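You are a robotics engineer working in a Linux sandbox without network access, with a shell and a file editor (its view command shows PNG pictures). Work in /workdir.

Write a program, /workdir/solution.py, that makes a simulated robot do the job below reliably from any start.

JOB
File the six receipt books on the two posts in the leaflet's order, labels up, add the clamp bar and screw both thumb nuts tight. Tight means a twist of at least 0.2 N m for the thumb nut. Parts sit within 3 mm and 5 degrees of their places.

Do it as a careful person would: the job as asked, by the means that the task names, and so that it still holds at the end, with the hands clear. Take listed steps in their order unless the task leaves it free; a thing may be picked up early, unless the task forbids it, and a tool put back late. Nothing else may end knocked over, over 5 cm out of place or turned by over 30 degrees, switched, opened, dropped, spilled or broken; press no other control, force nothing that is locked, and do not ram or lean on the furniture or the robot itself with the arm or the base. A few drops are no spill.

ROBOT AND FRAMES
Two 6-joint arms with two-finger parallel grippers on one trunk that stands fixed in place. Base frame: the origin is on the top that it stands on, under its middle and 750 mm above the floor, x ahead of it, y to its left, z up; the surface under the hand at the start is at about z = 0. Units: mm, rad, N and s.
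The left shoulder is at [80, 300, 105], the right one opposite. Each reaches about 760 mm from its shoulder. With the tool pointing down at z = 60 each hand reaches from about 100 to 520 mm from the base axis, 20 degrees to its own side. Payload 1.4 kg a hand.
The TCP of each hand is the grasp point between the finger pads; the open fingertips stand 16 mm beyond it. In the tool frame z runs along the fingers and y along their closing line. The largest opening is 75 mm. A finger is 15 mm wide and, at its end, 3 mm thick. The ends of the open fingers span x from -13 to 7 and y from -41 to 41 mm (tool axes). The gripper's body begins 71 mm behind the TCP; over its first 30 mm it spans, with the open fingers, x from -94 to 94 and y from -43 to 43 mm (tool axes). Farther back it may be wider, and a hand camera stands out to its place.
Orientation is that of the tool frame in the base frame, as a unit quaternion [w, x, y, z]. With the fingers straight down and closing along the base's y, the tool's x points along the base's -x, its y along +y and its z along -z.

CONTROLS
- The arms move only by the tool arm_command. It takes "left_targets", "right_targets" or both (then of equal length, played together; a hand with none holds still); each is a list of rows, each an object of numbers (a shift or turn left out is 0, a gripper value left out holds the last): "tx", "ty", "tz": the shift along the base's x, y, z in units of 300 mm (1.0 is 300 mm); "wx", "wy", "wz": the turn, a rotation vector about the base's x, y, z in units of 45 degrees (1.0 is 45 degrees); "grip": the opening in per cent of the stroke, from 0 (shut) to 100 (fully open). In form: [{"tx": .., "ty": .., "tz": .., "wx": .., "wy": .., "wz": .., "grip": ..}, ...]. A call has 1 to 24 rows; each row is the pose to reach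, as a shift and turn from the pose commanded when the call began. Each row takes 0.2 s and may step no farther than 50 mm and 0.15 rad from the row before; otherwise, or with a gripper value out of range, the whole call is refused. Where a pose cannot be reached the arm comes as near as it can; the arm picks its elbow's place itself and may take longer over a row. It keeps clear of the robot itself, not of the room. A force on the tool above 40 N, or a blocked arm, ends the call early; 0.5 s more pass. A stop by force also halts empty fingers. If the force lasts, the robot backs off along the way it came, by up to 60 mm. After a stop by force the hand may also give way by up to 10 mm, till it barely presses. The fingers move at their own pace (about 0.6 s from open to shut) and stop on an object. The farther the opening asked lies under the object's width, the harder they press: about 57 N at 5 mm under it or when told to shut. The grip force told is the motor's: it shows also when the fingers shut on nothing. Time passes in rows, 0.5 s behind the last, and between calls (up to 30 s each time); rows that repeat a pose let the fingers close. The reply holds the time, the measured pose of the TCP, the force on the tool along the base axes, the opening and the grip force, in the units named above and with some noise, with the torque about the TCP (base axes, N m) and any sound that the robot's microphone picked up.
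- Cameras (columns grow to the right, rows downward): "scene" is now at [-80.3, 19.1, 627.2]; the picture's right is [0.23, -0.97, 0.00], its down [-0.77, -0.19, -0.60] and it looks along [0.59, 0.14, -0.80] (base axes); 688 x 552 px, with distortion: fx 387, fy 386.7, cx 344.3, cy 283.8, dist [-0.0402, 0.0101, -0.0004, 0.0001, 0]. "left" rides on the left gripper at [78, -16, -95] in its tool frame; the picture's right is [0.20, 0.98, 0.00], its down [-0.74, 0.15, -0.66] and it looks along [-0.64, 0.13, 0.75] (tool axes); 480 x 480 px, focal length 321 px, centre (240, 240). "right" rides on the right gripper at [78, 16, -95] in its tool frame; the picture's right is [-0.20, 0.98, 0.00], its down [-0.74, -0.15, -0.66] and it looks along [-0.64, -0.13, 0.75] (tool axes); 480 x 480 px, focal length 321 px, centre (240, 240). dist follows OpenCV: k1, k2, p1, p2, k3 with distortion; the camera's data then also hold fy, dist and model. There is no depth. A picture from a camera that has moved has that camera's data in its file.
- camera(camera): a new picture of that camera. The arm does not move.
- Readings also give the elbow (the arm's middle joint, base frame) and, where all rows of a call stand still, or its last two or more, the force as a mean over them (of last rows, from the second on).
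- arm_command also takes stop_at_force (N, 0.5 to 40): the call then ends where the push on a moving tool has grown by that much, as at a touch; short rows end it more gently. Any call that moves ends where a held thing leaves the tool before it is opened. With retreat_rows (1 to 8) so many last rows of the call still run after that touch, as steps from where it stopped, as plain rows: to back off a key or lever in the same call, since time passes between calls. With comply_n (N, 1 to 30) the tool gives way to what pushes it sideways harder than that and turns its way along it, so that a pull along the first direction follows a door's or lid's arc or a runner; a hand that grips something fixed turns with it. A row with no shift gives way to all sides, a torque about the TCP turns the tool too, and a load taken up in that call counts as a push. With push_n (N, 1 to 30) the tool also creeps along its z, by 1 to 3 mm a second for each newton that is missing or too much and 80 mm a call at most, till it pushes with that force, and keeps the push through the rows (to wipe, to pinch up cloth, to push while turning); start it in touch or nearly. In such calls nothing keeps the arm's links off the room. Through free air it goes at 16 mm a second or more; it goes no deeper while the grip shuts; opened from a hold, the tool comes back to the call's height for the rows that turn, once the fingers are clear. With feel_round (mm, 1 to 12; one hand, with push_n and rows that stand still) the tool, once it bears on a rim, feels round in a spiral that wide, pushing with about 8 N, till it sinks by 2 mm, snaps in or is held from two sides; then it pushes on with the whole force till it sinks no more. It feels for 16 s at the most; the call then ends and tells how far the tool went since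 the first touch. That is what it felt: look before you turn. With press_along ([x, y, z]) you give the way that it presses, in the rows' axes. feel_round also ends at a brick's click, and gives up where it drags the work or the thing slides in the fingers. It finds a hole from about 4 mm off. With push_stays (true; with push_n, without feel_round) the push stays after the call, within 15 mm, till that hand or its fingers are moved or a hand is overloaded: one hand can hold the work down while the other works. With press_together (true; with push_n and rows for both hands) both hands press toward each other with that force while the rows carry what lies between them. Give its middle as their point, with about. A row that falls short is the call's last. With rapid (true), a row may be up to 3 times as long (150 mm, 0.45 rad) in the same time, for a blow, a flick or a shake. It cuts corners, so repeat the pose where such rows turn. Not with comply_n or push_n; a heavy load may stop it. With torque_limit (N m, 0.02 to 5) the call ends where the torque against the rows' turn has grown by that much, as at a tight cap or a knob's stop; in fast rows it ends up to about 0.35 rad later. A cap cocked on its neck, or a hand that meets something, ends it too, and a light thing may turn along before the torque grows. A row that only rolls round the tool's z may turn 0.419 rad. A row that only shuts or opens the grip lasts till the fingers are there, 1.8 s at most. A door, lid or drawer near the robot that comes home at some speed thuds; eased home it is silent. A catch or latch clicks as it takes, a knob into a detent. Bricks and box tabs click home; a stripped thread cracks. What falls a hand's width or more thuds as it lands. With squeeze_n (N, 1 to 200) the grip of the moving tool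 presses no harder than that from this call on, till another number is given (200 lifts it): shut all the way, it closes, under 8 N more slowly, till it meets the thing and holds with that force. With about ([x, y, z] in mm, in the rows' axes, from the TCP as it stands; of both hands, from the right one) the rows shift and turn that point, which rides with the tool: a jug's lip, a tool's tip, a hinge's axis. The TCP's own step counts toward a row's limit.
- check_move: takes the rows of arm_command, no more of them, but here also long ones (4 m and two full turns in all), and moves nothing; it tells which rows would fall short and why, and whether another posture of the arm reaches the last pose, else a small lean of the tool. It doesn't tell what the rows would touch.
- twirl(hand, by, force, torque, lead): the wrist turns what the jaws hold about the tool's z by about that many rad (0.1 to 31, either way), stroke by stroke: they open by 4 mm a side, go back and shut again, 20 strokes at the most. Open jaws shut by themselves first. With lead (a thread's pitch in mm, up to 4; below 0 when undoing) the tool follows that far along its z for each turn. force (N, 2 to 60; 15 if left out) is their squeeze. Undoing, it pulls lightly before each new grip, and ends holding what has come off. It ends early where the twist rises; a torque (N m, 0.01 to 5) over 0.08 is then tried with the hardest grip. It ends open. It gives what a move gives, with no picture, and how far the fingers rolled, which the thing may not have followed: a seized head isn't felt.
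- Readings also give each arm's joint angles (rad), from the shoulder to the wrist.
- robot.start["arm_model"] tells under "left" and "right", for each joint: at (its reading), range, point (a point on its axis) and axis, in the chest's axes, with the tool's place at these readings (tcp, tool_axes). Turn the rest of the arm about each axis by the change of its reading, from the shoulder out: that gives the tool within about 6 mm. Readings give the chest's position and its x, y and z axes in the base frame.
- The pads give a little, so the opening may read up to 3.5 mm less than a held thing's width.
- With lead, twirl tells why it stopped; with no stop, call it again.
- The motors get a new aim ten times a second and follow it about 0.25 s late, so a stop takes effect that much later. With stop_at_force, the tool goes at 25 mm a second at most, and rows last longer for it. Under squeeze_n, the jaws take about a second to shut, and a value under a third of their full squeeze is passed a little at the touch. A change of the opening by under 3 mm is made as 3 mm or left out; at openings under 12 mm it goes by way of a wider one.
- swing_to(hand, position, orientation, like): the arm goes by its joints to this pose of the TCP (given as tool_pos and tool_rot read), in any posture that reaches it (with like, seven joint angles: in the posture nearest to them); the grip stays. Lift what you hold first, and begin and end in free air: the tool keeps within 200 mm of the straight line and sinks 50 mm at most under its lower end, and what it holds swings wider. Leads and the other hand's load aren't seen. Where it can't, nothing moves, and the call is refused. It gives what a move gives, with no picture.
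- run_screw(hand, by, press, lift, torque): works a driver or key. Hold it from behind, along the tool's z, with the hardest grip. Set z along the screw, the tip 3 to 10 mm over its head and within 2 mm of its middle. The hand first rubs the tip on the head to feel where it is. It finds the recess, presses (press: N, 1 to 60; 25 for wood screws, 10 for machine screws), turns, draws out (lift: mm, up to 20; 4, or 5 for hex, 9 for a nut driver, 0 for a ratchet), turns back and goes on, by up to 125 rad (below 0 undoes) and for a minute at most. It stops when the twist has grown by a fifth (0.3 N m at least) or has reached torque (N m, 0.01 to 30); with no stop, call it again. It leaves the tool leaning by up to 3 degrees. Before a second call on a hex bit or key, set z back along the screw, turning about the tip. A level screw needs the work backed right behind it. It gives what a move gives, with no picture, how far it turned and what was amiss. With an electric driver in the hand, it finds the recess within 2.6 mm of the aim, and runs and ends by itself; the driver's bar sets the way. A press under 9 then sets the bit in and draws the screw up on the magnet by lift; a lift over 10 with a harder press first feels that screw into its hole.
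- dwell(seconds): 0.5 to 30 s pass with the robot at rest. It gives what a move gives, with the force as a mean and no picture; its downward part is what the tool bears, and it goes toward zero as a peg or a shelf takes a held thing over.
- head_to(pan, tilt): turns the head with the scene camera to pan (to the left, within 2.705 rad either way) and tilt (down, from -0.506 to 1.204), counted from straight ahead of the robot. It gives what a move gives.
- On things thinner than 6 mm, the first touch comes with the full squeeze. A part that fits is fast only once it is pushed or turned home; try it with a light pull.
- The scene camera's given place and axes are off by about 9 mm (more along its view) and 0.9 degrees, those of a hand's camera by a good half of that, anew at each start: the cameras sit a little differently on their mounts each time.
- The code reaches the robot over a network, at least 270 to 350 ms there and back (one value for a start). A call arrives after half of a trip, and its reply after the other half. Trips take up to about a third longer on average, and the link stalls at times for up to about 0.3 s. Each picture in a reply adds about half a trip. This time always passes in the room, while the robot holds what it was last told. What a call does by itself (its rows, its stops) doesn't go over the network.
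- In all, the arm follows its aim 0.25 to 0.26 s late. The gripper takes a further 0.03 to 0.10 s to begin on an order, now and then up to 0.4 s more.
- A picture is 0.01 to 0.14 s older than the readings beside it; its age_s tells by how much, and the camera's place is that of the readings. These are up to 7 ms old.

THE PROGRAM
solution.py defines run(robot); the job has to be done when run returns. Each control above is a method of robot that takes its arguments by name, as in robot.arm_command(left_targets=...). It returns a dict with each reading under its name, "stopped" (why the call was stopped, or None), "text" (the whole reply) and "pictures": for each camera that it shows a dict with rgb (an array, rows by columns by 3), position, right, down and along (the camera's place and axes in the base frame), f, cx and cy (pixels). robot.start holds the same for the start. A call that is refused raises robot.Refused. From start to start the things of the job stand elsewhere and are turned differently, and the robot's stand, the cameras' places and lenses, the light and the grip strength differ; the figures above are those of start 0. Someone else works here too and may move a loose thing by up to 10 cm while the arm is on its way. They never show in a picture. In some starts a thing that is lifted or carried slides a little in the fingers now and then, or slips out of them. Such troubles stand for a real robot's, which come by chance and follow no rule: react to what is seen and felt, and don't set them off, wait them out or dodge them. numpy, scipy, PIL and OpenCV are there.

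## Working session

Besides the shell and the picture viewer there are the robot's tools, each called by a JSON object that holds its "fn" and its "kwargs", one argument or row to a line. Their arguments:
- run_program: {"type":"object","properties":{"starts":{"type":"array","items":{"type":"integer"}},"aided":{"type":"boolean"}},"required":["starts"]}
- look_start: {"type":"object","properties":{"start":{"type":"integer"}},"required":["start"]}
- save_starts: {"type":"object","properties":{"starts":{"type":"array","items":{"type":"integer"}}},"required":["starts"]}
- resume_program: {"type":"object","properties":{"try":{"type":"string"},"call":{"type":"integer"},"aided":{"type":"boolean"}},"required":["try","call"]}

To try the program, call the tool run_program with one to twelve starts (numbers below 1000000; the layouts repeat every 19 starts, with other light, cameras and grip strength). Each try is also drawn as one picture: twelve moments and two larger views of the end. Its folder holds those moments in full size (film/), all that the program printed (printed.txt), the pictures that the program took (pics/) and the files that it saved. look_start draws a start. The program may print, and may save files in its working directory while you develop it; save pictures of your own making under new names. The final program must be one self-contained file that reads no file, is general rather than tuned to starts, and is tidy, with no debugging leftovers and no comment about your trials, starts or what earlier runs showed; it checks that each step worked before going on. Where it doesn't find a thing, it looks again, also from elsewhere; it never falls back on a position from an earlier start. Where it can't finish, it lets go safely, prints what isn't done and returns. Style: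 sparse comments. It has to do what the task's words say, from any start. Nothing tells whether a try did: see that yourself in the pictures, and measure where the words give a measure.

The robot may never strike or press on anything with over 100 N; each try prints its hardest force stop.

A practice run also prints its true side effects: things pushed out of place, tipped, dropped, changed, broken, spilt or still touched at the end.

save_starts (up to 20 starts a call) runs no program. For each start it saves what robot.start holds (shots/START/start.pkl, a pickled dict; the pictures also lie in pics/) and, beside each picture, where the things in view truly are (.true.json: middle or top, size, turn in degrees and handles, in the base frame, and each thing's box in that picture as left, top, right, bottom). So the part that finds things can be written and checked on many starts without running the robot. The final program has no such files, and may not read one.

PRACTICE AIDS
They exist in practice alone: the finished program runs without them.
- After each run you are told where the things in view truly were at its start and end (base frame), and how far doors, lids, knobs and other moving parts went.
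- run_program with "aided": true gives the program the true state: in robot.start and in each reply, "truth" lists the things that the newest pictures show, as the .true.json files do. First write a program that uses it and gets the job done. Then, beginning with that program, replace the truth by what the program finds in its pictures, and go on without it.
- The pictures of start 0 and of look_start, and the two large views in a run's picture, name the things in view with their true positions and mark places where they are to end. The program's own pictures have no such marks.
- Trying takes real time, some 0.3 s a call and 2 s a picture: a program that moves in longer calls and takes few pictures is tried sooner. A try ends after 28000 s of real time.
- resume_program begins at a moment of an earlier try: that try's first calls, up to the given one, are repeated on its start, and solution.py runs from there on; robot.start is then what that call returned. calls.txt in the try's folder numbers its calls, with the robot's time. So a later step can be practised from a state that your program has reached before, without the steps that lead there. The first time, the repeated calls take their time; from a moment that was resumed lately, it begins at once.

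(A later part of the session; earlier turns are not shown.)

View /workdir/pics/a.png

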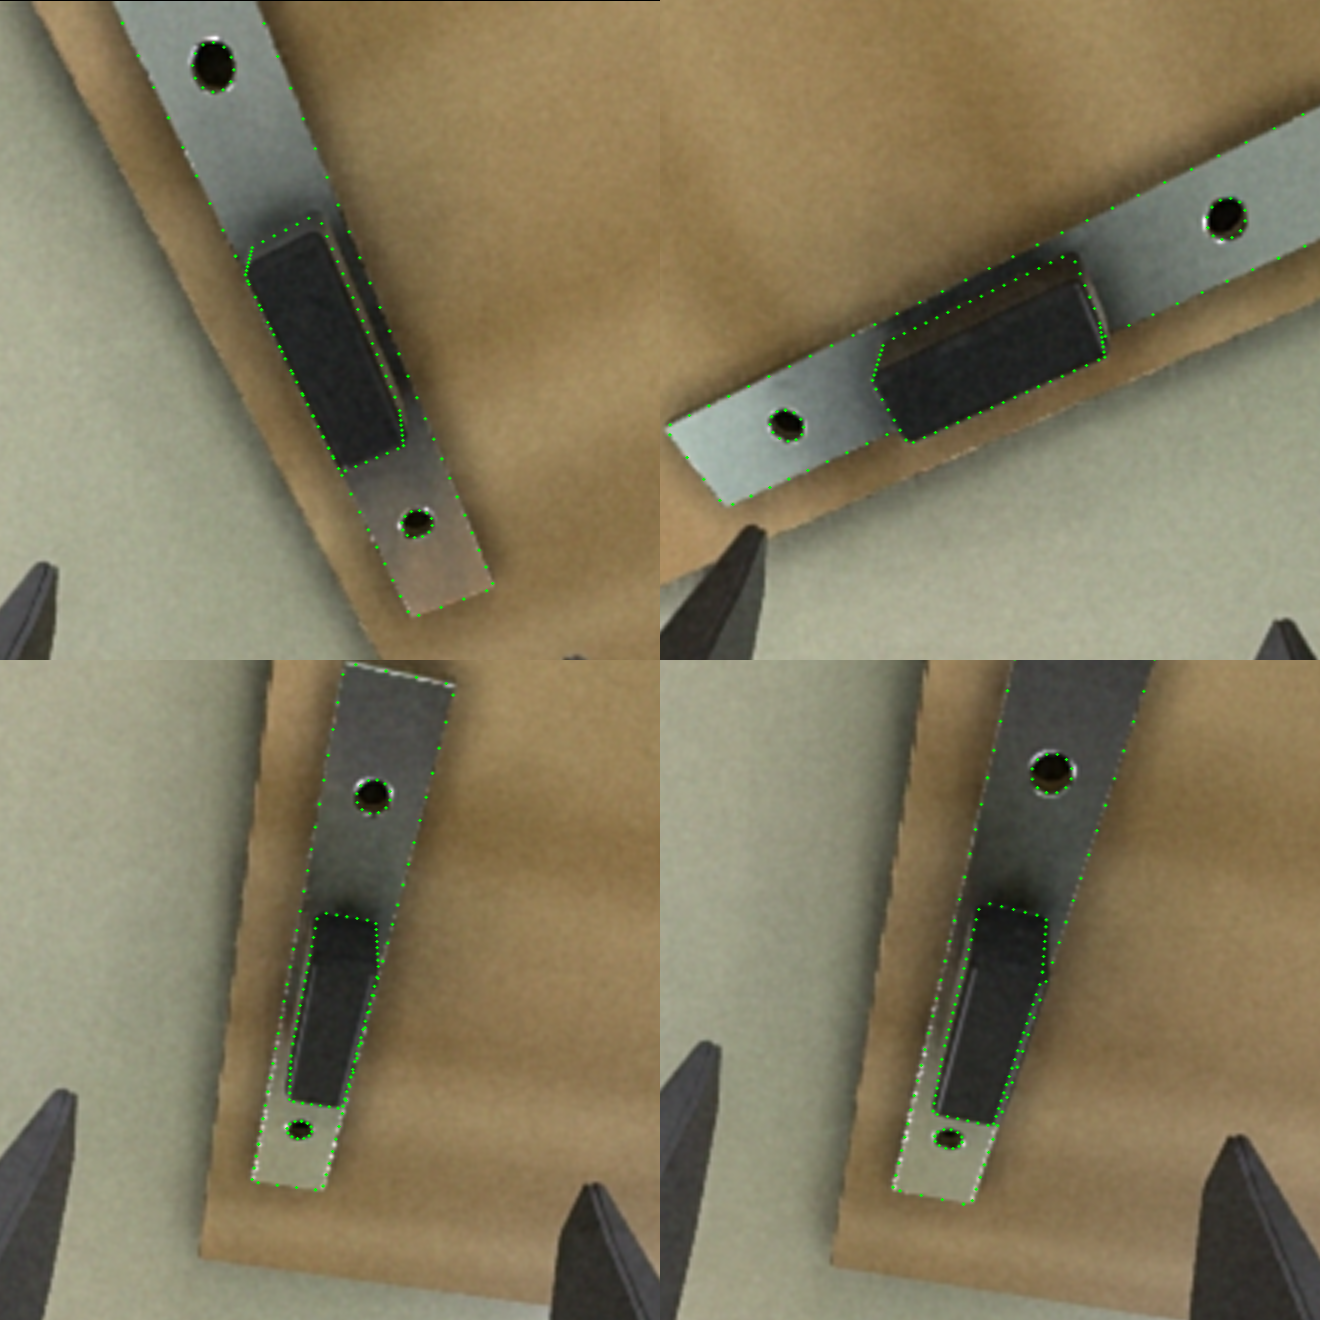

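```bash
cd /workdir && wc -l src/*.py dev/*.py && cat src/10_geom.py src/20_arm.py
```

```text
   100 src/10_geom.py
   201 src/20_arm.py
   319 src/30_vision.py
   221 src/40_parts.py
    82 src/50_calib.py
   251 src/60_desk.py
   137 src/70_plan.py
   225 src/80_job.py
    25 dev/cols.py
    10 dev/crop.py
    22 dev/geofit.py
    49 dev/kin0.py
    42 dev/lib0.py
    55 dev/load.py
    19 dev/meas.py
    11 dev/mont.py
    15 dev/moves.py
    39 dev/rec.py
    23 dev/t1.py
    16 dev/t10.py
    14 dev/t11.py
    22 dev/t12.py
    15 dev/t13.py
    20 dev/t14.py
    34 dev/t2.py
    27 dev/t3.py
    12 dev/t4.py
    10 dev/t5.py
    29 dev/t6.py
    28 dev/t7.py
    22 dev/t8.py
    30 dev/t9.py
    10 dev/truth.py
    67 dev/vis0.py
  2202 total
"""Files six receipt books on a two-post base, adds the clamp bar and tightens both thumb nuts."""
import itertools

import cv2
import numpy as np
from numpy.linalg import norm
from scipy.optimize import least_squares
from scipy.spatial.transform import Rotation

rad = np.radians
X, Y, Z = np.eye(3)


def rot(v):
    return cv2.Rodrigues(np.array(v, float))[0]


def rotvec(R):
    return Rotation.from_matrix(R).as_rotvec()


def pose(p=(0, 0, 0), R=None):
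    T = np.eye(4)
    T[:3, 3] = p
    if R is not None:
        T[:3, :3] = R
    return T


def turn(v):
    return pose(R=rot(v))


def inv(T):
    return pose(-T[:3, :3].T @ T[:3, 3], T[:3, :3].T)


def apply(T, P):
    return np.asarray(P, float) @ T[:3, :3].T + T[:3, 3]


def nudge(x):
    return pose(x[:3], rot(x[3:6]))


def unit(v):
    return v / (norm(v, axis=-1, keepdims=True) + 1e-12)


def ortho(R):
    U, _, V = np.linalg.svd(R)
    return U @ V


def wrap(a):
    return (a + np.pi) % (2 * np.pi) - np.pi


def yaw_of(T):
    return np.arctan2(T[1, 0], T[0, 0])


def tilt_of(T):
    return np.arccos(np.clip(T[2, 2], -1, 1))


def flat(x, y, z, yaw):
    return pose([x, y, z], rot(Z * yaw))


def gap(A, B):
    """Shift and turn, in the outer frame's axes, that take A to B."""
    return np.r_[B[:3, 3] - A[:3, 3], rotvec(B[:3, :3] @ A[:3, :3].T)]


def moved(T, x):
    return pose(T[:3, 3] + x[:3], rot(x[3:6]) @ T[:3, :3])


def raised(T, dz):
    return pose(Z * dz) @ T


CORNERS = np.array(list(itertools.product((0, 1), repeat=3)))


def corners(lo, hi):
    return np.where(CORNERS, hi, lo).astype(float)


DOWN = pose(R=np.diag([-1.0, 1.0, -1.0]))


def downward(p, yaw, pitch=0.0):
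    """Tool pose with the camera looking toward yaw; a positive pitch leans the fingers that way."""
    return pose(p) @ turn(Z * yaw) @ turn(-Y * pitch) @ DOWN


class Failed(Exception):
    """A step did not work and may be tried anew."""


JOINTS = [0, 1, 3, 4, 5, 6]
OPEN = 75.0
CAMERA_AT = {'left': [77.7, -16.2, -94.7], 'right': [77.7, 16.2, -94.7]}


class Arm:
    """One arm. Poses are true ones: the readings corrected by the calibration."""

    def __init__(self, robot, side):
        self.robot, self.side = robot, side
        start = robot.start
        model, chest = start['arm_model'][side], np.array(start['chest position'])
        self.home = np.array(model['at'])[JOINTS]
        self.limits = np.array(model['range'])[JOINTS]
        self.points = np.array(model['point'])[JOINTS] + chest
        self.axes = unit(np.array(model['axis'])[JOINTS])
        self.tool = pose(np.array(model['tcp']) + chest, ortho(np.array(model['tool_axes']).T))
        self.foot = self.points[0, :2]
        self.offsets, self.shift = np.zeros(6), np.zeros(3)
        self.cast = np.ones(3)
        self.held = {}
        self.note(start)
        camera = camera_pose(start['pictures'][side])
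        self.given_mount = pose(CAMERA_AT[side], self.read[:3, :3].T @ camera[:3, :3])
        self.mount = self.given_mount.copy()
        self.camera_shifts = [camera[:3, 3] - (self.read @ self.given_mount)[:3, 3]]

    def chain(self, q):
        """Tool pose at these joint angles, and its Jacobian."""
        T, axes, points = np.eye(4), [], []
        for axis, point, angle in zip(self.axes, self.points, q - self.home):
            axes.append(T[:3, :3] @ axis)
            points.append(apply(T, point))
            R = rot(axis * angle)
            T = T @ pose(point - R @ point, R)
        T, axes = T @ self.tool, np.array(axes)
        return T, np.vstack([np.cross(axes, T[:3, 3] - points).T, axes.T])

    def angles(self, T, q):
        scale = np.array([1, 1, 1, 200, 200, 200])
        for _ in range(16):
            now, J = self.chain(q)
            error, J = gap(now, T) * scale, J * scale[:, None]
            if norm(error) < 0.03:
                return q
            step = np.linalg.solve(J.T @ J + 10 * np.eye(6), J.T @ error)
            q = q + step * min(1, 0.6 / abs(step).max())
        return None

    def solve(self, T, margin=0.03):
        """Joint angles that reach a true pose, or None."""
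        T = pose(-self.shift) @ T
        x, y = apply(T, [-44, 0, -165])[:2] - self.foot
        azimuth = np.arctan2(y, x)
        if np.hypot(x, y) > 530:
            return None
        across = rot(Z * azimuth) @ Y
        roll = np.arctan2(T[:3, 0] @ across, T[:3, 1] @ across)
        q = self.home.copy()
        q[0], q[5] = azimuth * np.sign(self.axes[0, 2]), -roll * np.sign(self.axes[5, 2])
        q = self.angles(T, q)
        if q is None:
            return None
        q = q - self.offsets
        return q if self.room(q) > margin else None

    def room(self, q):
        """How far the joints are from their ends and the elbow from straight."""
        return min((q - self.limits[:, 0]).min(), (self.limits[:, 1] - q).min(), (q[2] - 0.35) / 2)

    def reach(self, T, most=50):
        """Joint angles for a pose, with the fingers leaning outward as far as that needs."""
        out = unit(np.r_[T[:2, 3] - self.foot, 0])
        for lean in range(0, most + 1, 3):
            q = self.solve(moved(T, np.r_[0, 0, 0, np.cross(out, Z) * rad(lean)]))
            if q is not None:
                return q
        return None

    def cramped(self, q):
        """Whether the hand is so near the arm's foot or the head's mast that it may meet them."""
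        P = apply(self.pose_at(q), [[0, 0, 0], [-44, 0, -100]])[:, :2]
        return norm(P - self.foot, axis=1).min() < 170 or norm(P, axis=1).min() < 170

    def pose_at(self, q):
        return pose(self.shift) @ self.chain(q + self.offsets)[0]

    def note(self, reply):
        def get(name):
            return np.array(reply[f'{self.side}_{name}'], float)

        self.read = pose(get('tool_pos'), Rotation.from_quat(np.roll(get('tool_rot'), -1)).as_matrix())
        rough = get('joint angles')[JOINTS]
        fine = self.angles(self.read, rough)
        self.q = rough if fine is None else fine
        self.opening, self.squeeze, self.force = float(get('opening')), float(get('grasp_force')), get('wrist_force')
        self.reply = reply
        return reply

    @property
    def pose(self):
        return self.pose_at(self.q)

    def targets(self, steps, grip=None):
        rows = []
        for step in steps:
            row = dict(zip(('tx', 'ty', 'tz', 'wx', 'wy', 'wz'), np.r_[step[:3] / 300, step[3:] / rad(45)].tolist()))
            if grip is not None:
                row['grip'] = float(np.clip(grip / OPEN * 100, 0, 100))
            rows.append(row)
        return {f'{self.side}_targets': rows}

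    def rows(self, steps, grip=None, **options):
        """Runs shifts and turns counted from the present command; returns why it was stopped, if it was."""
        try:
            reply = self.note(self.robot.arm_command(**self.targets(steps, grip), **options))
        except self.robot.Refused as refusal:
            return str(refusal)
        return reply['stopped'] or ('out of reach' if 'out of reach' in reply['text'] else None)

    def allows(self, path):
        """Whether the robot finds that the arm keeps clear of its body along these joint angles."""
        steps, count = [np.zeros(6)], 24 // len(path)
        for a, b in zip([self.q] + path, path):
            for i in range(count):
                step = gap(self.read, self.chain(a + (b - a) * (i + 1) / count)[0])
                if norm(step[3:] - steps[-1][3:]) > np.pi:
                    step[3:] -= 2 * np.pi * unit(step[3:])
                steps.append(step)
        return 'fall short' not in self.robot.check_move(**self.targets(steps[1:]))['text']

    def follow(self, path, speed=35, grip=None, **options):
        """Moves through joint angles at speed mm a row; returns why it was stopped, if it was."""
        poses, last = [], self.q
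        for q in path:
            rates = np.array([self.chain(last + (q - last) * s)[1] @ (q - last) for s in (0, 0.5, 1)])
            count = int(max(norm(rates[:, :3], axis=1).max() / speed, norm(rates[:, 3:], axis=1).max() / 0.12)) + 1
            poses += [self.chain(last + (q - last) * (i + 1) / count)[0] for i in range(count)]
            last = q
        for i in range(0, len(poses), 24):
            stopped = self.rows([gap(self.read, T) for T in poses[i:i + 24]], grip, **options)
            if stopped:
                return stopped
        return None

    def glide(self, T, speed=15, **options):
        """Moves in a straight line."""
        start = self.pose
        step = gap(start, T)
        count = int(norm(step[:3]) / 20) + 1
        path = [self.reach(moved(start, step * (i + 1) / count)) for i in range(count)]
        if any(q is None for q in path):
            raise Failed('out of reach')
        stopped = self.follow(path, speed, **options)
        if stopped:
            raise Failed(stopped)

    def step_to(self, T):
        """The row that leads to a true pose near by."""
        q = self.reach(T)
        if q is None:
            raise Failed('out of reach')
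        return gap(self.read, self.chain(q)[0])

    def settle(self, T, tolerance=0.6, passes=3):
        """Works off what friction leaves of a move, ending each pass in a fading shake that frees the joints."""
        for i in range(passes):
            error = gap(self.pose, T)
            if i and norm(error[:2]) < tolerance and abs(error[2]) < 2 * tolerance and norm(error[3:]) < rad(tolerance):
                break
            step, lead = self.step_to(T), int(max(norm(error[:3]) / 10, norm(error[3:]) / 0.08)) + 1
            if lead > 12:
                self.glide(T)
                continue
            rows = [step * (k + 1) / lead for k in range(lead)]
            stopped = self.rows(rows + [step + circling(k / 4, 2.5 * (1 - k / 10)) for k in range(11)])
            if stopped:
                raise Failed(stopped)

    def grip(self, opening, **options):
        self.rows([np.zeros(6)], opening, **options)

    def look(self):
        picture = self.robot.camera(camera=self.side)['pictures'][self.side]
        camera = camera_pose(picture)
        self.camera_shifts.append(camera[:3, 3] - (self.read @ self.given_mount)[:3, 3])
        read = pose(-np.median(self.camera_shifts, 0)) @ camera @ inv(self.given_mount)
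        q = self.angles(read, self.q)
        if q is not None:
            self.read, self.q = read, q
        return picture


def circling(turns, radius):
    return np.r_[radius * np.cos(2 * np.pi * turns), radius * np.sin(2 * np.pi * turns), 0, 0, 0, 0]


def camera_pose(picture):
    return pose(picture['position'], ortho(np.array([picture[k] for k in ('right', 'down', 'along')]).T))
```

```bash
cd /workdir && cat src/30_vision.py
```

```text
DESK_COLOUR = np.array([160.0, 163.0, 140.0])
FINGER_TIP = np.array([5.0, 1.5, 16.0])
FINGER_SECTIONS = [(16, -6, 7, 2.5), (-14, -23, 7, 9), (-62, -75, 8, 30)]


def ramp(x, at, width):
    return np.clip((x - at) / width + 0.5, 0, 1)


def sample(image, uv):
    uv = np.asarray(uv, np.float32)
    return cv2.remap(image, uv, None, cv2.INTER_LINEAR, borderMode=cv2.BORDER_REPLICATE)


def off_desk_colour(pixels):
    return norm((pixels + 1) / (pixels + 1).sum(-1, keepdims=True) - DESK_COLOUR / DESK_COLOUR.sum(), axis=-1)


class View:
    """A picture with the pose of its camera."""

    def __init__(self, picture, T):
        self.T = T
        self.focal = np.array([picture['f'], picture.get('fy', picture['f'])])
        self.centre = np.array([picture['cx'], picture['cy']]) - 0.5
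        self.dist = np.array(picture.get('dist', np.zeros(5)), float)
        self.raw = cv2.GaussianBlur(picture['rgb'].astype(np.float32), (0, 0), 0.6)
        self.size = np.array(self.raw.shape[1::-1])
        self.blocked = np.zeros(self.raw.shape[:2], np.uint8)
        self.solids = {}

    def desk_pixels(self):
        """A sample of the pixels that lie over the work area."""
        v, u = np.mgrid[0:self.size[1]:3, 0:self.size[0]:3].reshape(2, -1)
        keep = (self.blocked[v, u] == 0) & in_work_area(self.ground(np.c_[u, v], 0))
        return self.raw[v[keep], u[keep]]

    def balance(self, cast):
        """Takes out the camera's colour cast and sets the brightness by the desk top."""
        pixels = self.desk_pixels() * cast
        desk = pixels[(off_desk_colour(pixels) < 0.022) & (pixels.mean(1) > 60)]
        level = DESK_COLOUR.mean() / np.median(desk.mean(1)) if len(desk) > 400 else 1.1
        self.image = self.raw * np.float32(cast * level)
        self.hue, self.saturation, self.value = cv2.split(cv2.cvtColor(self.image / 255, cv2.COLOR_RGB2HSV))
        self.maps = {}
        return self

    @property
    def eye(self):
        return self.T[:3, 3]

    def project(self, P):
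        C = (P - self.eye) @ self.T[:3, :3]
        xy = np.clip(C[..., :2] / np.maximum(C[..., 2:], 1), -20, 20)
        if self.dist.any():
            r2 = np.minimum((xy ** 2).sum(-1, keepdims=True), 3)
            xy = xy * (1 + self.dist[0] * r2 + self.dist[1] * r2 ** 2)
        return xy * self.focal + self.centre

    def ground(self, uv, z):
        """Where the pixels' rays meet the height z."""
        xy = (uv - self.centre) / self.focal
        r2 = (xy ** 2).sum(-1, keepdims=True)
        xy = xy / (1 + self.dist[0] * r2 + self.dist[1] * r2 ** 2)
        ray = np.concatenate([xy, np.ones_like(r2)], -1) @ self.T[:3, :3].T
        return self.eye + ray * (z - self.eye[2]) / np.minimum(ray[..., 2:], -1e-3)

    def visible(self, uv):
        within = ((uv > 3) & (uv < self.size - 4)).all(-1)
        u, v = np.moveaxis(np.clip(np.rint(uv), 0, self.size - 1).astype(int), -1, 0)
        return within & (self.blocked[v, u] == 0)

    def cover(self, P, grow=3):
        hull = cv2.convexHull(np.rint(self.project(P)).astype(np.int32))
        cv2.fillConvexPoly(self.blocked, hull, 1)
        cv2.polylines(self.blocked, [hull], True, 1, 2 * grow + 1)

    def cover_hand(self, tool, opening, grow=3):
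        for side in (-1, 1):
            rings = [corners([x0, opening / 2, z], [x1, opening / 2 + thick, z]) * [1, side, 1]
                     for z, x0, x1, thick in FINGER_SECTIONS]
            for pair in zip(rings, rings[1:]):
                self.cover(apply(tool, np.vstack(pair)), grow)
        self.cover(apply(tool, corners([-90, -62, -90], [14, 62, -60])), grow)

    def tinted(self, hue, width, saturation):
        key = (hue, width, saturation)
        if key not in self.maps:
            off = abs((self.hue - hue + 180) % 360 - 180)
            self.maps[key] = np.float32(ramp(-off, -width, 4) * ramp(self.saturation, saturation, 0.1)
                                        * ramp(self.value, 0.09, 0.06))
        return self.maps[key]

    def gradients(self, blur):
        if blur not in self.maps:
            soft = cv2.GaussianBlur(self.image, (0, 0), blur)
            self.maps[blur] = [cv2.Sobel(soft, -1, dx, 1 - dx, scale=blur / 8) for dx in (1, 0)]
        return self.maps[blur]

    def dark(self):
        if 'dark' not in self.maps:
            warm = self.image[..., 0] - self.image[..., 2]
            self.maps['dark'] = np.float32(ramp(-self.value, -0.34, 0.14) * ramp(-abs(warm + 4), -22, 12))
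        return self.maps['dark']


def in_work_area(P):
    x, y = P[..., 0], abs(P[..., 1])
    return (x > 70) & (np.hypot(x - 60, y - 300) < 580) & (y < 600) & (np.hypot(x - 60, y - 300) > 65)


def colour_cast(views):
    """The channel gains that give the desk top its own colour."""
    pixels = np.vstack([view.desk_pixels() for view in views])
    pixels, cast = pixels[(pixels.mean(1) > 80) & (pixels.mean(1) < 200)], np.ones(3)
    for spread in (0.1, 0.06, 0.04, 0.025, 0.02):
        desk = pixels[off_desk_colour(pixels * cast) < spread]
        if len(desk) > 100:
            cast = np.median(DESK_COLOUR / (desk + 1) * desk.mean(1, keepdims=True), 0) / DESK_COLOUR.mean()
    return cast


# An outline is an array of samples: point, tangent, inward direction, and whether the part's colour ends there.

def line(a, b, inward, spacing=3.0, bounds=True):
    a, b = np.array(a, float), np.array(b, float)
    length = norm(b - a)
    steps = np.linspace(1.5, length - 1.5, max(2, int(length / spacing)))
    rest = np.r_[(b - a) / length, inward, bounds]
    return np.c_[a + np.outer(steps, rest[:3]), np.tile(rest, (len(steps), 1))]


def ring(centre, radius, outward, count=12, bounds=True):
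    a = np.arange(count) * 2 * np.pi / count
    N = np.c_[np.cos(a), np.sin(a), 0 * a]
    return np.c_[centre + radius * N, np.cross(Z, N), N * (1 if outward else -1), np.full(count, bounds)]


def rod_side(a, b, radius, eye, toward, spacing=3.0, bounds=True):
    """The outline of a round rod on the side given by toward."""
    a, b = np.array(a, float), np.array(b, float)
    sight = (eye - a) - unit(b - a) * ((eye - a) @ unit(b - a))
    side = unit(np.cross(b - a, sight))
    side *= 1 if side @ toward >= 0 else -1
    lean = min(radius / norm(sight), 0.9)
    out = side * np.sqrt(1 - lean ** 2) + unit(sight) * lean
    return line(a + radius * out, b + radius * out, -out, spacing, bounds)


def box_outline(lo, hi, bevel, eye, spacing=3.0, bounds=True):
    lo, hi = np.array(lo, float) + bevel, np.array(hi, float) - bevel
    edges = []
    for i in range(3):
        j, k = (i + 1) % 3, (i + 2) % 3
        for sj, sk in itertools.product((-1, 1), repeat=2):
            a, b, toward = lo.copy(), hi.copy(), np.zeros(3)
            a[j] = b[j] = hi[j] if sj > 0 else lo[j]
            a[k] = b[k] = hi[k] if sk > 0 else lo[k]
            toward[j], toward[k] = sj, sk
            if (sj * (eye[j] - a[j]) > bevel) != (sk * (eye[k] - a[k]) > bevel) and hi[i] - lo[i] > 4:
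                edges.append(rod_side(a, b, bevel, eye, toward, spacing, bounds))
    return np.vstack(edges)


def behind(P, eye, lo, hi):
    """Which points a box hides from the eye."""
    d = P - eye + 1e-9
    t0, t1 = (np.array(lo) - eye) / d, (np.array(hi) - eye) / d
    enter, leave = np.minimum(t0, t1).max(1), np.maximum(t0, t1).min(1)
    return (enter < leave) & (enter < 1) & (leave > 0)


def outline_in(view, part, T):
    E = part.outline(apply(inv(T), view.eye))
    for other, S in view.solids.items():
        if other is not part:
            for lo, hi in other.boxes:
                E = E[~behind(apply(inv(S) @ T, E[:, :3]), apply(inv(S), view.eye), lo - 1, hi + 1)]
    return E


def across(view, T, E):
    """The samples' pixels and unit normals that point into the part."""
    uv = view.project(apply(T, E[:, :3]))
    t = unit(view.project(apply(T, E[:, :3] + 0.3 * E[:, 3:6])) - uv)
    n = np.c_[-t[:, 1], t[:, 0]]
    inward = view.project(apply(T, E[:, :3] + 0.3 * E[:, 6:9])) - uv
    return uv, t, n * np.where((inward * n).sum(1) < 0, -1, 1)[:, None]


def search(view, part, poses, span, step, keep=3):
    """The best of these poses, each shifted over the desk, by how well the part's colour fills its outline."""
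    colour = part.colour(view)
    grid = np.arange(-span, span + 0.1, step)
    shifts = np.array([[x, y, 0] for x in grid for y in grid])
    scale = view.focal[0] / norm(poses[0][:3, 3] - view.eye)
    soft = cv2.GaussianBlur(colour, (0, 0), max(0.5, 0.35 * step * scale))
    found = []
    for T in poses:
        E = outline_in(view, part, T)
        E = E[E[:, 9] > 0]
        E = E[::max(1, len(E) // 60)]
        if len(E) < 8:
            continue
        n = across(view, T, E)[2] * max(1.2, min(0.7 * step, 3) * scale)
        uv = view.project(apply(T, E[:, :3]) + shifts[:, None])
        score = np.where(view.visible(uv), sample(soft, uv + n) - sample(soft, uv - n), 0.08).mean(1)
        found.append((score.max(), pose(shifts[score.argmax()]) @ T))
    return sorted(found, key=lambda f: -f[0])[:keep]


def edge_search(view, part, poses, span, rise, step, keep=4):
    """The best few of these poses, each shifted about, by how well edges run along the part's outline."""
    grid = np.arange(-span, span + 0.1, step)
    shifts = np.array(list(itertools.product(grid, grid, np.arange(-rise, rise + 0.1, 2 * step))))
    found = []
    for T in poses:
        E = outline_in(view, part, T)
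        uv, _, n = across(view, T, E)
        near = (abs(uv - view.centre) < view.centre + 30).all(1)
        if near.sum() < 8:
            continue
        uv = view.project(apply(T, E[near, :3]) + shifts[:, None])
        slope = sum(sample(g, uv) * n[near, i, None] for i, g in enumerate(view.gradients(max(1.0, 1.2 * step))))
        score = np.where(view.visible(uv), np.tanh(norm(slope, axis=2) / 12), 0.25).mean(1)
        for _ in range(keep):
            best = shifts[score.argmax()]
            found.append((score.max(), pose(best) @ T))
            score[norm((shifts - best) * [1, 1, 0.3], axis=1) < 2.2 * step] = 0
    return [T for _, T in sorted(found, key=lambda f: -f[0])[:keep]]


def swivelled(T, *angles):
    return [moved(T, np.r_[0, 0, 0, 0, 0, rad(angle)]) for angle in angles]


def find_edges(view, part, T, reach):
    """For each sample of the outline, the likeliest edge within reach pixels and its weight."""
    E = outline_in(view, part, T)
    uv, t, n = across(view, T, E)
    seen = view.visible(uv)
    E, uv, t, n = E[seen], uv[seen], t[seen], n[seen]
    if not len(E):
        return E, uv, n, np.zeros(0)
    s = np.arange(-reach - 2, reach + 2.1, 0.5)
    grid = uv[:, None] + s[:, None] * n[:, None]
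    profile = sum(sample(view.image, grid + a * t[:, None]) for a in (-1, 0, 1)) / 3
    slope = norm(profile[:, 2:] - profile[:, :-2], axis=2)
    colour = sample(part.colour(view), grid)
    ends = np.where(E[:, 9:] > 0, colour[:, 8:] * (1 - 0.9 * colour[:, :-8]), 1)
    score = slope[:, 3:-3] * ends
    best = (score * np.exp(-0.5 * (s[4:-4] / (reach + 0.5)) ** 2)).argmax(1)
    rows = np.arange(len(E))
    peak = slope[rows[:, None], best[:, None] + np.arange(7)]
    peak = np.maximum(peak - 0.55 * peak.max(1, keepdims=True), 0) + 1e-9
    edge = uv + n * (s[4:-4][best] + 0.5 * (peak @ np.arange(-3, 4)) / peak.sum(1))[:, None]
    return E, edge, n, np.clip((score[rows, best] - 4) / 10, 0, 1) * view.visible(edge)


class Fit:
    """A part's pose fitted to the edges in some views.

    prior is a pose, sigma its spread: shifts (mm) and turns (degrees) in the base's axes."""

    PIXEL_NOISE = 0.6

    def __init__(self, views, part, T, reaches=(8, 5, 3, 2, 2), prior=None, sigma=(30, 30, 10, 10, 10, 20)):
        prior = T if prior is None else prior
        stiffness = np.diag(1 / np.r_[sigma[:3], rad(sigma[3:])] ** 2)
        for reach in reaches:
            found = [(view,) + find_edges(view, part, T, reach) for view in views]
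            strength = np.concatenate([f[4] for f in found])
            for i in range(4):
                r, J = map(np.concatenate, zip(*[self.misfit(T, *f[:4]) for f in found]))
                w = strength / (1 + (r / max(0.7, reach / (1 + i))) ** 2) ** 2
                noise = max(self.PIXEL_NOISE, reach / 3) ** 2
                self.information = J.T @ (J * w[:, None]) / noise
                pull = J.T @ (w * r) / noise + stiffness @ gap(prior, T)
                T = moved(T, -np.linalg.solve(self.information + stiffness, pull))
        self.T, self.count = T, len(r)
        self.samples = np.vstack([f[1] for f in found])
        self.agree = strength * (abs(r) < 1.1)
        self.score = self.agree.sum() / max(self.count, 12)

    @staticmethod
    def misfit(T, view, E, edge, n):
        P = apply(T, E[:, :3])
        uv = view.project(P)
        grad = np.stack([((view.project(P + 0.05 * axis) - uv) * n).sum(1) for axis in (X, Y, Z)], 1) / 0.05
        return ((uv - edge) * n).sum(1), np.c_[grad, np.cross(P - T[:3, 3], grad)]


def patches(view, part):
    """Desk positions of the colour patches that may be the part."""
    mask = np.uint8((part.colour(view) > 0.5) & (view.blocked == 0))
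    mask = cv2.morphologyEx(mask, cv2.MORPH_OPEN, np.ones((3, 3), np.uint8))
    _, labels, stats, middles = cv2.connectedComponentsWithStats(mask)
    found = []
    for label in np.nonzero(stats[1:, 4] >= 16)[0] + 1:
        P = view.ground(middles[label], 15)
        size = stats[label, 4] * (norm(P - view.eye) / view.focal[0]) ** 2 / part.AREA
        if in_work_area(P) and 0.15 < size < 6:
            found.append((abs(np.log(size)), P[:2]))
            if size > 1.6:
                pixels = np.argwhere(labels == label)[:, ::-1]
                along = (pixels - middles[label]) @ np.linalg.svd(pixels - middles[label], False)[2][0]
                found += [(1, view.ground(pixels[half].mean(0), 15)[:2]) for half in (along < 0, along > 0)]
    return [xy for _, xy in sorted(found, key=lambda f: f[0])]


def match(view, part, xy, keep=4, sigma=(30, 30, 4, 3, 3, 20)):
    """Fits of the ways the part may lie near xy, best first."""
    found = search(view, part, [pose([*xy, 0]) @ T for T in part.LYING], 8 * part.STEP, part.STEP, keep)
    scale = view.focal[0] / norm(np.r_[xy, 0] - view.eye)
    reaches = (8, 5, 3, 2, 2) if scale * part.STEP > 2.5 else (4, 3, 2, 2)
    fits = [Fit([view], part, T, reaches, sigma=sigma) for filled, T in found if filled > 0.2]
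    return sorted(fits, key=lambda fit: -fit.score)
```

```bash
cd /workdir && cat src/40_parts.py src/50_calib.py
```

```text
# Sizes in mm. Each part's frame has its origin in its underside, x along its length and z up.
POST_X, POST_Y, POST_RADIUS, POST_TOP = 40.0, 14.0, 2.2, 103.0
BOARD, PLATE, BOOK, BAR = 8.0, 16.0, 12.0, 4.0
STACK = PLATE + 6 * BOOK
STEEPEST = rad(38)
NUT_GRIP = 6.5


def resting(rolls, yaws, middle):
    """Poses about the origin; rolls are (angle about the part's x, height of its middle)."""
    return [flat(0, 0, z, rad(yaw)) @ turn(X * rad(roll)) @ pose(-Z * middle) for roll, z in rolls for yaw in yaws]


def fingertips_at(P, yaw, pitch):
    return downward(P, yaw, pitch) @ pose(-Z * FINGER_TIP[2])


class Grasp:
    """A tool pose in the part's frame; fits tells whether the part can be filed from it."""

    def __init__(self, tool, width, cost, fits=True):
        self.tool, self.width, self.cost, self.fits = tool, width, cost, fits


class Part:
    POLISH, LEVEL = (30, 30, 6, 6, 6, 10), 4

    @property
    def kind(self):
        return self.name

    @property
    def middle(self):
        return self.boxes[0].mean(0)

    def corners(self):
        return np.vstack([corners(*box) for box in self.boxes])

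    def cloud(self):
        """Points about 10 mm apart that fill the part."""
        grids = [np.meshgrid(*[np.linspace(a, b, int((b - a) / 12) + 2) for a, b in box.T]) for box in self.boxes]
        return np.vstack([np.reshape(grid, (3, -1)).T for grid in grids])

    def grasp_frame(self, T):
        return levelled(T, self.middle) if tilt_of(T) < rad(self.LEVEL) else T

    def lowest(self, T):
        P = self.corners()
        return P[(P @ T[2, :3]).argmin()]


class Book(Part):
    AREA, STEP, SURE, UPRIGHT = 4000, 3.0, 0.55, rad(25)
    HOLES, THICK = [[-POST_X, POST_Y, 0], [POST_X, POST_Y, 0]], BOOK
    LYING = resting([(0, BOARD)], range(0, 360, 10), 0)

    def __init__(self, index, month, tint):
        self.name, self.tint, self.tab = f'{month} book', tint, -60.0 + 24 * index
        self.seats = [pose([0, 0, PLATE + BOOK * index])]
        self.boxes = np.array([[[-75, -24, 0], [75, 24, BOOK]], [[self.tab - 11, -29, 8], [self.tab + 11, -24, BOOK]]])
        x, y0, y1, z = 55.5, -19.1, 5.1, BOOK
        front = line([-75, -24, z], [75, -24, z], Y)
        self.face = np.vstack([
            line([-x, y0, z], [x, y0, z], -Y), line([-x, y1, z], [x, y1, z], Y),
            line([-x, y0, z], [-x, y1, z], -X, 2), line([x, y0, z], [x, y1, z], X, 2),
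            ring([-POST_X, POST_Y, z], 3.2, True), ring([POST_X, POST_Y, z], 3.2, True),
            line([-75, -24, z], [-75, 24, z], X), line([75, -24, z], [75, 24, z], -X),
            front[abs(front[:, 0] - self.tab) > 18]])

    def colour(self, view):
        return view.tinted(*self.tint)

    def outline(self, eye):
        z = 0 if eye[1] > 24 else BOOK
        return np.vstack([self.face, line([-75, 24, z], [75, 24, z], -Y)])

    def grasps(self, T):
        return [Grasp(fingertips_at([x, 0, 3 + abs(pitch) / 15], yaw, rad(pitch)), 48, abs(x) / 15 + abs(pitch) / 8,
                      abs(x) < 30)
                for x in (0, -12, 12, -24, 24, -50, 50) if abs(x - self.tab) > 22
                for yaw in (0, np.pi) for pitch in (0, 10, -10, 20, -20, 30)]


class Post:
    """What shows of a post above some height, in the base's frame."""

    def __init__(self, x, low):
        self.foot, self.top = np.array([[x, POST_Y, low], [x, POST_Y, POST_TOP - POST_RADIUS]])

    def colour(self, view):
        return view.dark()

    def outline(self, eye):
        side = unit(np.cross(Z, eye - self.top))
        up = unit(np.cross(eye - self.top, side))
        edges = [rod_side(self.foot, self.top, POST_RADIUS, eye, s * side, 2, False) for s in (-1, 1)]
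        for a in rad([-50, -25, 0, 25, 50]):
            out = up * np.cos(a) + side * np.sin(a)
            edges.append([np.r_[self.top + POST_RADIUS * out, np.cross(out, unit(eye - self.top)), -out, 0]])
        return np.vstack(edges)


class Base(Part):
    name = 'base'
    AREA, STEP, SURE = 14000, 3.0, 0.5
    LYING = resting([(0, 0)], range(0, 360, 10), 0)
    POLISH = (30, 30, 3, 0.5, 0.5, 10)

    def __init__(self):
        self.filed, self.posts = [], [Post(x, PLATE + 4) for x in (-POST_X, POST_X)]
        self.frame = np.array([[[-94.8, -44.7, 2], [94.8, 44.7, PLATE]]] + [
            [[x - 2.5, POST_Y - 2.5, PLATE], [x + 2.5, POST_Y + 2.5, POST_TOP]] for x in (-POST_X, POST_X)])

    @property
    def boxes(self):
        return np.vstack([self.frame] + [part.boxes + part.seats[0][:3, 3] for part in self.filed])

    def colour(self, view):
        return view.dark()

    def outline(self, eye):
        E = np.vstack([box_outline(*self.frame[0], 2, eye, 4)] + [post.outline(eye) for post in self.posts])
        for lo, hi in self.boxes[3:]:
            E = E[~behind(E[:, :3], eye, lo - 1.5, hi + 1.5)]
        return E


class Bar(Part):
    name = 'clamp bar'
    AREA, STEP, SURE, UPRIGHT = 600, 1.5, 0.4, rad(25)
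    HOLES, THICK = [[-POST_X, 0, 0], [POST_X, 0, 0]], BAR
    LYING = resting([(0, 17)], range(0, 180, 10), 10) + resting([(99, 8)], range(0, 360, 10), 10)
    boxes = np.array([[[-18, -6, BAR - 1], [18, 6, 20]], [[-60, -9, 0], [60, 9, BAR]]])
    seats = [flat(0, POST_Y, STACK, yaw) for yaw in (0, np.pi)]

    def colour(self, view):
        return view.dark()

    def outline(self, eye):
        handle, plate = self.boxes
        steel = [box_outline(*plate, 0.2, eye, 4, False)]
        if abs(unit(eye)[2]) > 0.3:
            steel += [ring([x, 0, BAR if eye[2] > 0 else 0], 3.0, True, 12, False) for x in (-POST_X, POST_X)]
        steel, black = np.vstack(steel), box_outline(*handle, 1, eye, 2)
        return np.vstack([steel[~behind(steel[:, :3], eye, *handle)], black[~behind(black[:, :3], eye, *plate)]])

    def grasp_frame(self, T):
        """A bar that leans a little is squared up by the closing fingers."""
        roll = np.arctan2(T[2, 1], T[2, 2])
        if abs(roll) > rad(45):
            return T
        return T @ pose(self.middle) @ turn(-X * roll) @ pose(Z * 7 * abs(roll) - self.middle)

    def grasps(self, T):
        if tilt_of(T) < rad(45):
            return [Grasp(fingertips_at([0, 0, 7 + abs(pitch) / 12], yaw, rad(pitch)), 12, abs(pitch) / 8)
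                    for yaw in (0, np.pi) for pitch in (0, 10, -10, 20, -20, 30)]
        return righting_grasps(T, apply(T, [0, 0, 14]), 2, 36, range(0, 39, 6))


class Nut(Part):
    kind = 'thumb nut'
    AREA, STEP, SURE, UPRIGHT = 500, 1.5, 0.55, rad(6)
    HOLES, LEVEL = [[0, 0, 0]], 6
    LYING = (resting([(0, 7.5), (0, 15.5), (180, 7.5)], [0], 7.5)
             + resting([(20, 9), (48, 11), (90, 12.5), (130, 11)], range(0, 360, 30), 7.5))
    RADIUS, HEIGHT, COLLAR = 12.5, 15.0, 5.5
    boxes = np.array([[[-11.5, -11.5, COLLAR], [11.5, 11.5, HEIGHT]], [[-5, -5, 0], [5, 5, COLLAR]]])

    def __init__(self, name, x):
        self.name = f'{name} thumb nut'
        self.seats = [pose([x, POST_Y, STACK + BAR])]

    def colour(self, view):
        return view.tinted(44, 20, 0.6)

    def outline(self, eye):
        edges, side = [], np.cross(Z, eye)
        for z, radius, facing in ((self.HEIGHT, self.RADIUS, eye[2] > self.HEIGHT),
                                  (self.COLLAR, self.RADIUS, eye[2] < self.COLLAR), (0, 6, eye[2] < 0)):
            E = ring([0, 0, z], radius, False, int(2.6 * radius))
            wall = ((E[:, :3] - eye) * E[:, 6:9]).sum(1) > 0
            E[:, 9] = (wall != facing) & (z > 0)
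            if z == 0 and not facing:
                wall &= norm((E[:, :3] + (eye - E[:, :3]) * self.COLLAR / max(eye[2], 1))[:, :2], axis=1) > 13
            edges.append(E[wall | facing])
        if not -10 < eye[2] < self.HEIGHT + 10:
            edges.append(ring([0, 0, self.HEIGHT if eye[2] > 0 else 0], 2.5, True, 10, False))
        if norm(eye[:2]) > 2 * self.RADIUS:
            edges += [rod_side(Z * self.COLLAR, Z * self.HEIGHT, self.RADIUS, eye, s * side, 2) for s in (-1, 1)]
        return np.vstack(edges)

    def grasps(self, T):
        if tilt_of(T) < rad(6):
            return [Grasp(fingertips_at([0, 0, NUT_GRIP], rad(yaw), rad(pitch)), 25, pitch / 8, pitch == 0)
                    for yaw in range(0, 360, 20) for pitch in (0, 15, 30)]
        pitches = [np.degrees(min(tilt_of(T), STEEPEST)), *range(-18, 39, 8)]
        return righting_grasps(T, apply(T, self.middle), 5, 25, pitches)


def levelled(T, point):
    """The pose stood upright about a point of the part."""
    upright = turn(unit(np.cross(T[:3, 2], Z)) * tilt_of(T)) @ pose(R=T[:3, :3])
    return pose(apply(T, point)) @ upright @ pose(-point)


def righting_grasps(T, P, depth, width, leans):
    """Grasps of a tipped part at P that close along its tipping axis and lean toward its top."""
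    grasps, toward = [], np.arctan2(T[1, 2], T[0, 2])
    for lean, side in itertools.product(rad(list(leans)), (-1, 1)):
        tool = fingertips_at(P, toward + (side > 0) * np.pi, side * lean) @ pose(Z * depth)
        lowest = apply(tool, corners([-6, 0, 16], [7, 0, 16]))[:, 2].min()
        grasps.append(Grasp(inv(T) @ raised(tool, max(0, 3 - lowest)), width, abs(tilt_of(T) - lean) * 4, False))
    return grasps


BOOKS = [Book(i, month, tint) for i, (month, tint) in enumerate([
    ('January', (219, 22, 0.35)), ('February', (47, 10, 0.57)), ('March', (139, 30, 0.3)),
    ('April', (3, 11, 0.45)), ('May', (268, 24, 0.22)), ('June', (24, 9, 0.6))])]


def finger_tips(views, arm):
    """Directions of both finger tips in the hand camera: they stay dark while the background changes."""
    bright = np.sort([view.image.sum(2) for view in views], 0)[-2]
    view, tips = views[0], []
    for P in apply(inv(arm.mount), open_tips()):
        u, v = np.clip(np.rint(P[:2] / P[2] * view.focal + view.centre), 60, 420).astype(int)
        patch = cv2.resize(bright[v - 60:v + 60, u - 60:u + 60], None, fx=4, fy=4, interpolation=cv2.INTER_LINEAR)
        dark = patch < np.median(patch[:120]) * 0.72
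        labels = cv2.connectedComponents(dark.astype(np.uint8))[1]
        rows, columns = np.nonzero(labels == np.bincount(labels[-1][dark[-1]], minlength=2)[1:].argmax() + 1)
        if len(rows) < 2000 or rows.min() < 8:
            return None
        top = rows < rows.min() + 12
        tips.append([u - 60 + (columns[top].mean() - 1.5) / 4, v - 60 + (rows.min() - 2) / 4])
    return (np.array(tips) - view.centre) / view.focal


def open_tips():
    return (FINGER_TIP + Y * OPEN / 2) * [[1, -1, 1], [1, 1, 1]]


def carried(J, lever):
    """Twists (columns) moved to a point that lies lever away."""
    return np.vstack([J[:3] + np.cross(J[3:].T, lever).T, J[3:]])


def calibrate(arms, tips, sightings, places):
    """Fits the arms' joint offsets, their camera mounts, their feet and the parts' places to what was seen.

    A sighting is (arm, joint angles, part, its pose in the camera frame, covariance in the base's axes)."""
    parts = list(dict.fromkeys(s[2] for s in sightings))
    column = {arm: 15 * i for i, arm in enumerate(arms)}
    column.update({part: 15 * len(arms) + 6 * i for i, part in enumerate(parts)})
    size = 15 * len(arms) + 6 * len(parts)
    spread = np.r_[rad([1.5, 2, 2, 2, 2, 3]), 6, 6, 6, rad([0.6] * 3), 10, 10, 10]

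    def add(r, covariance, limit, *blocks):
        J = np.zeros((len(r), size))
        for at, block in blocks:
            J[:, at:at + block.shape[1]] = block
        W = np.linalg.inv(covariance)
        W = W / (1 + r @ W @ r / limit ** 2)
        normal[:] += J.T @ W @ J
        pull[:] += J.T @ W @ r

    for limit in (100, 100, 30, 10, 6, 4, 4, 4, 4, 4):
        normal, pull = np.zeros((size, size)), np.zeros(size)
        for arm in arms:
            at = column[arm]
            add(np.r_[arm.offsets, gap(arm.given_mount, arm.mount), arm.shift], np.diag(spread ** 2), 100,
                (at, np.eye(15)))
            add(gap(arm.tool, arm.pose_at(arm.home))[:3], np.eye(3) * 4 ** 2, 100,
                (at, arm.chain(arm.home + arm.offsets)[1][:3]), (at + 12, np.eye(3)))
            for tip, seen in zip(open_tips(), tips.get(arm, ())):
                P = apply(inv(arm.mount), tip)
                J = np.c_[np.eye(2), -P[:2] / P[2]] / P[2] @ arm.mount[:3, :3].T
                J = J @ carried(np.eye(6), tip - arm.mount[:3, 3])[:3]
                add(P[:2] / P[2] - seen, np.eye(2) * 0.0015 ** 2, 2 * limit, (at + 6, -J))
        for arm, q, part, seen, covariance in sightings:
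            tool, J = arm.pose_at(q), arm.chain(q + arm.offsets)[1]
            camera = tool @ arm.mount
            T = camera @ seen
            mount = carried(np.kron(np.eye(2), tool[:3, :3]), T[:3, 3] - camera[:3, 3])
            add(gap(places[part], T), covariance, limit, (column[part], -np.eye(6)),
                (column[arm], np.c_[carried(J, T[:3, 3] - tool[:3, 3]), mount, np.eye(6)[:, :3]]))
        for part in parts:
            T, on_board = places[part], isinstance(part, Book)
            r = np.r_[T[2, 3] - BOARD * on_board, -T[1, 2], T[0, 2]]
            add(r, np.diag([0.4, rad(0.15), rad(0.15)]) ** 2, limit if on_board else 100, (column[part] + 2, np.eye(3)))
        step = -np.linalg.solve(normal + 1e-6 * np.eye(size), pull)
        for arm in arms:
            x = step[column[arm]:]
            arm.offsets, arm.mount, arm.shift = arm.offsets + x[:6], moved(arm.mount, x[6:12]), arm.shift + x[12:15]
        for part in parts:
            places[part] = moved(places[part], step[column[part]:])


def sighting(arm, q, part, view, fit):
    covariance = 6 * np.linalg.inv(fit.information + np.diag([1e-3] * 3 + [1] * 3))
    return arm, q, part, inv(view.T) @ fit.T, covariance + np.diag(np.r_[[0.5] * 3, [rad(0.12)] * 3] ** 2)
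```

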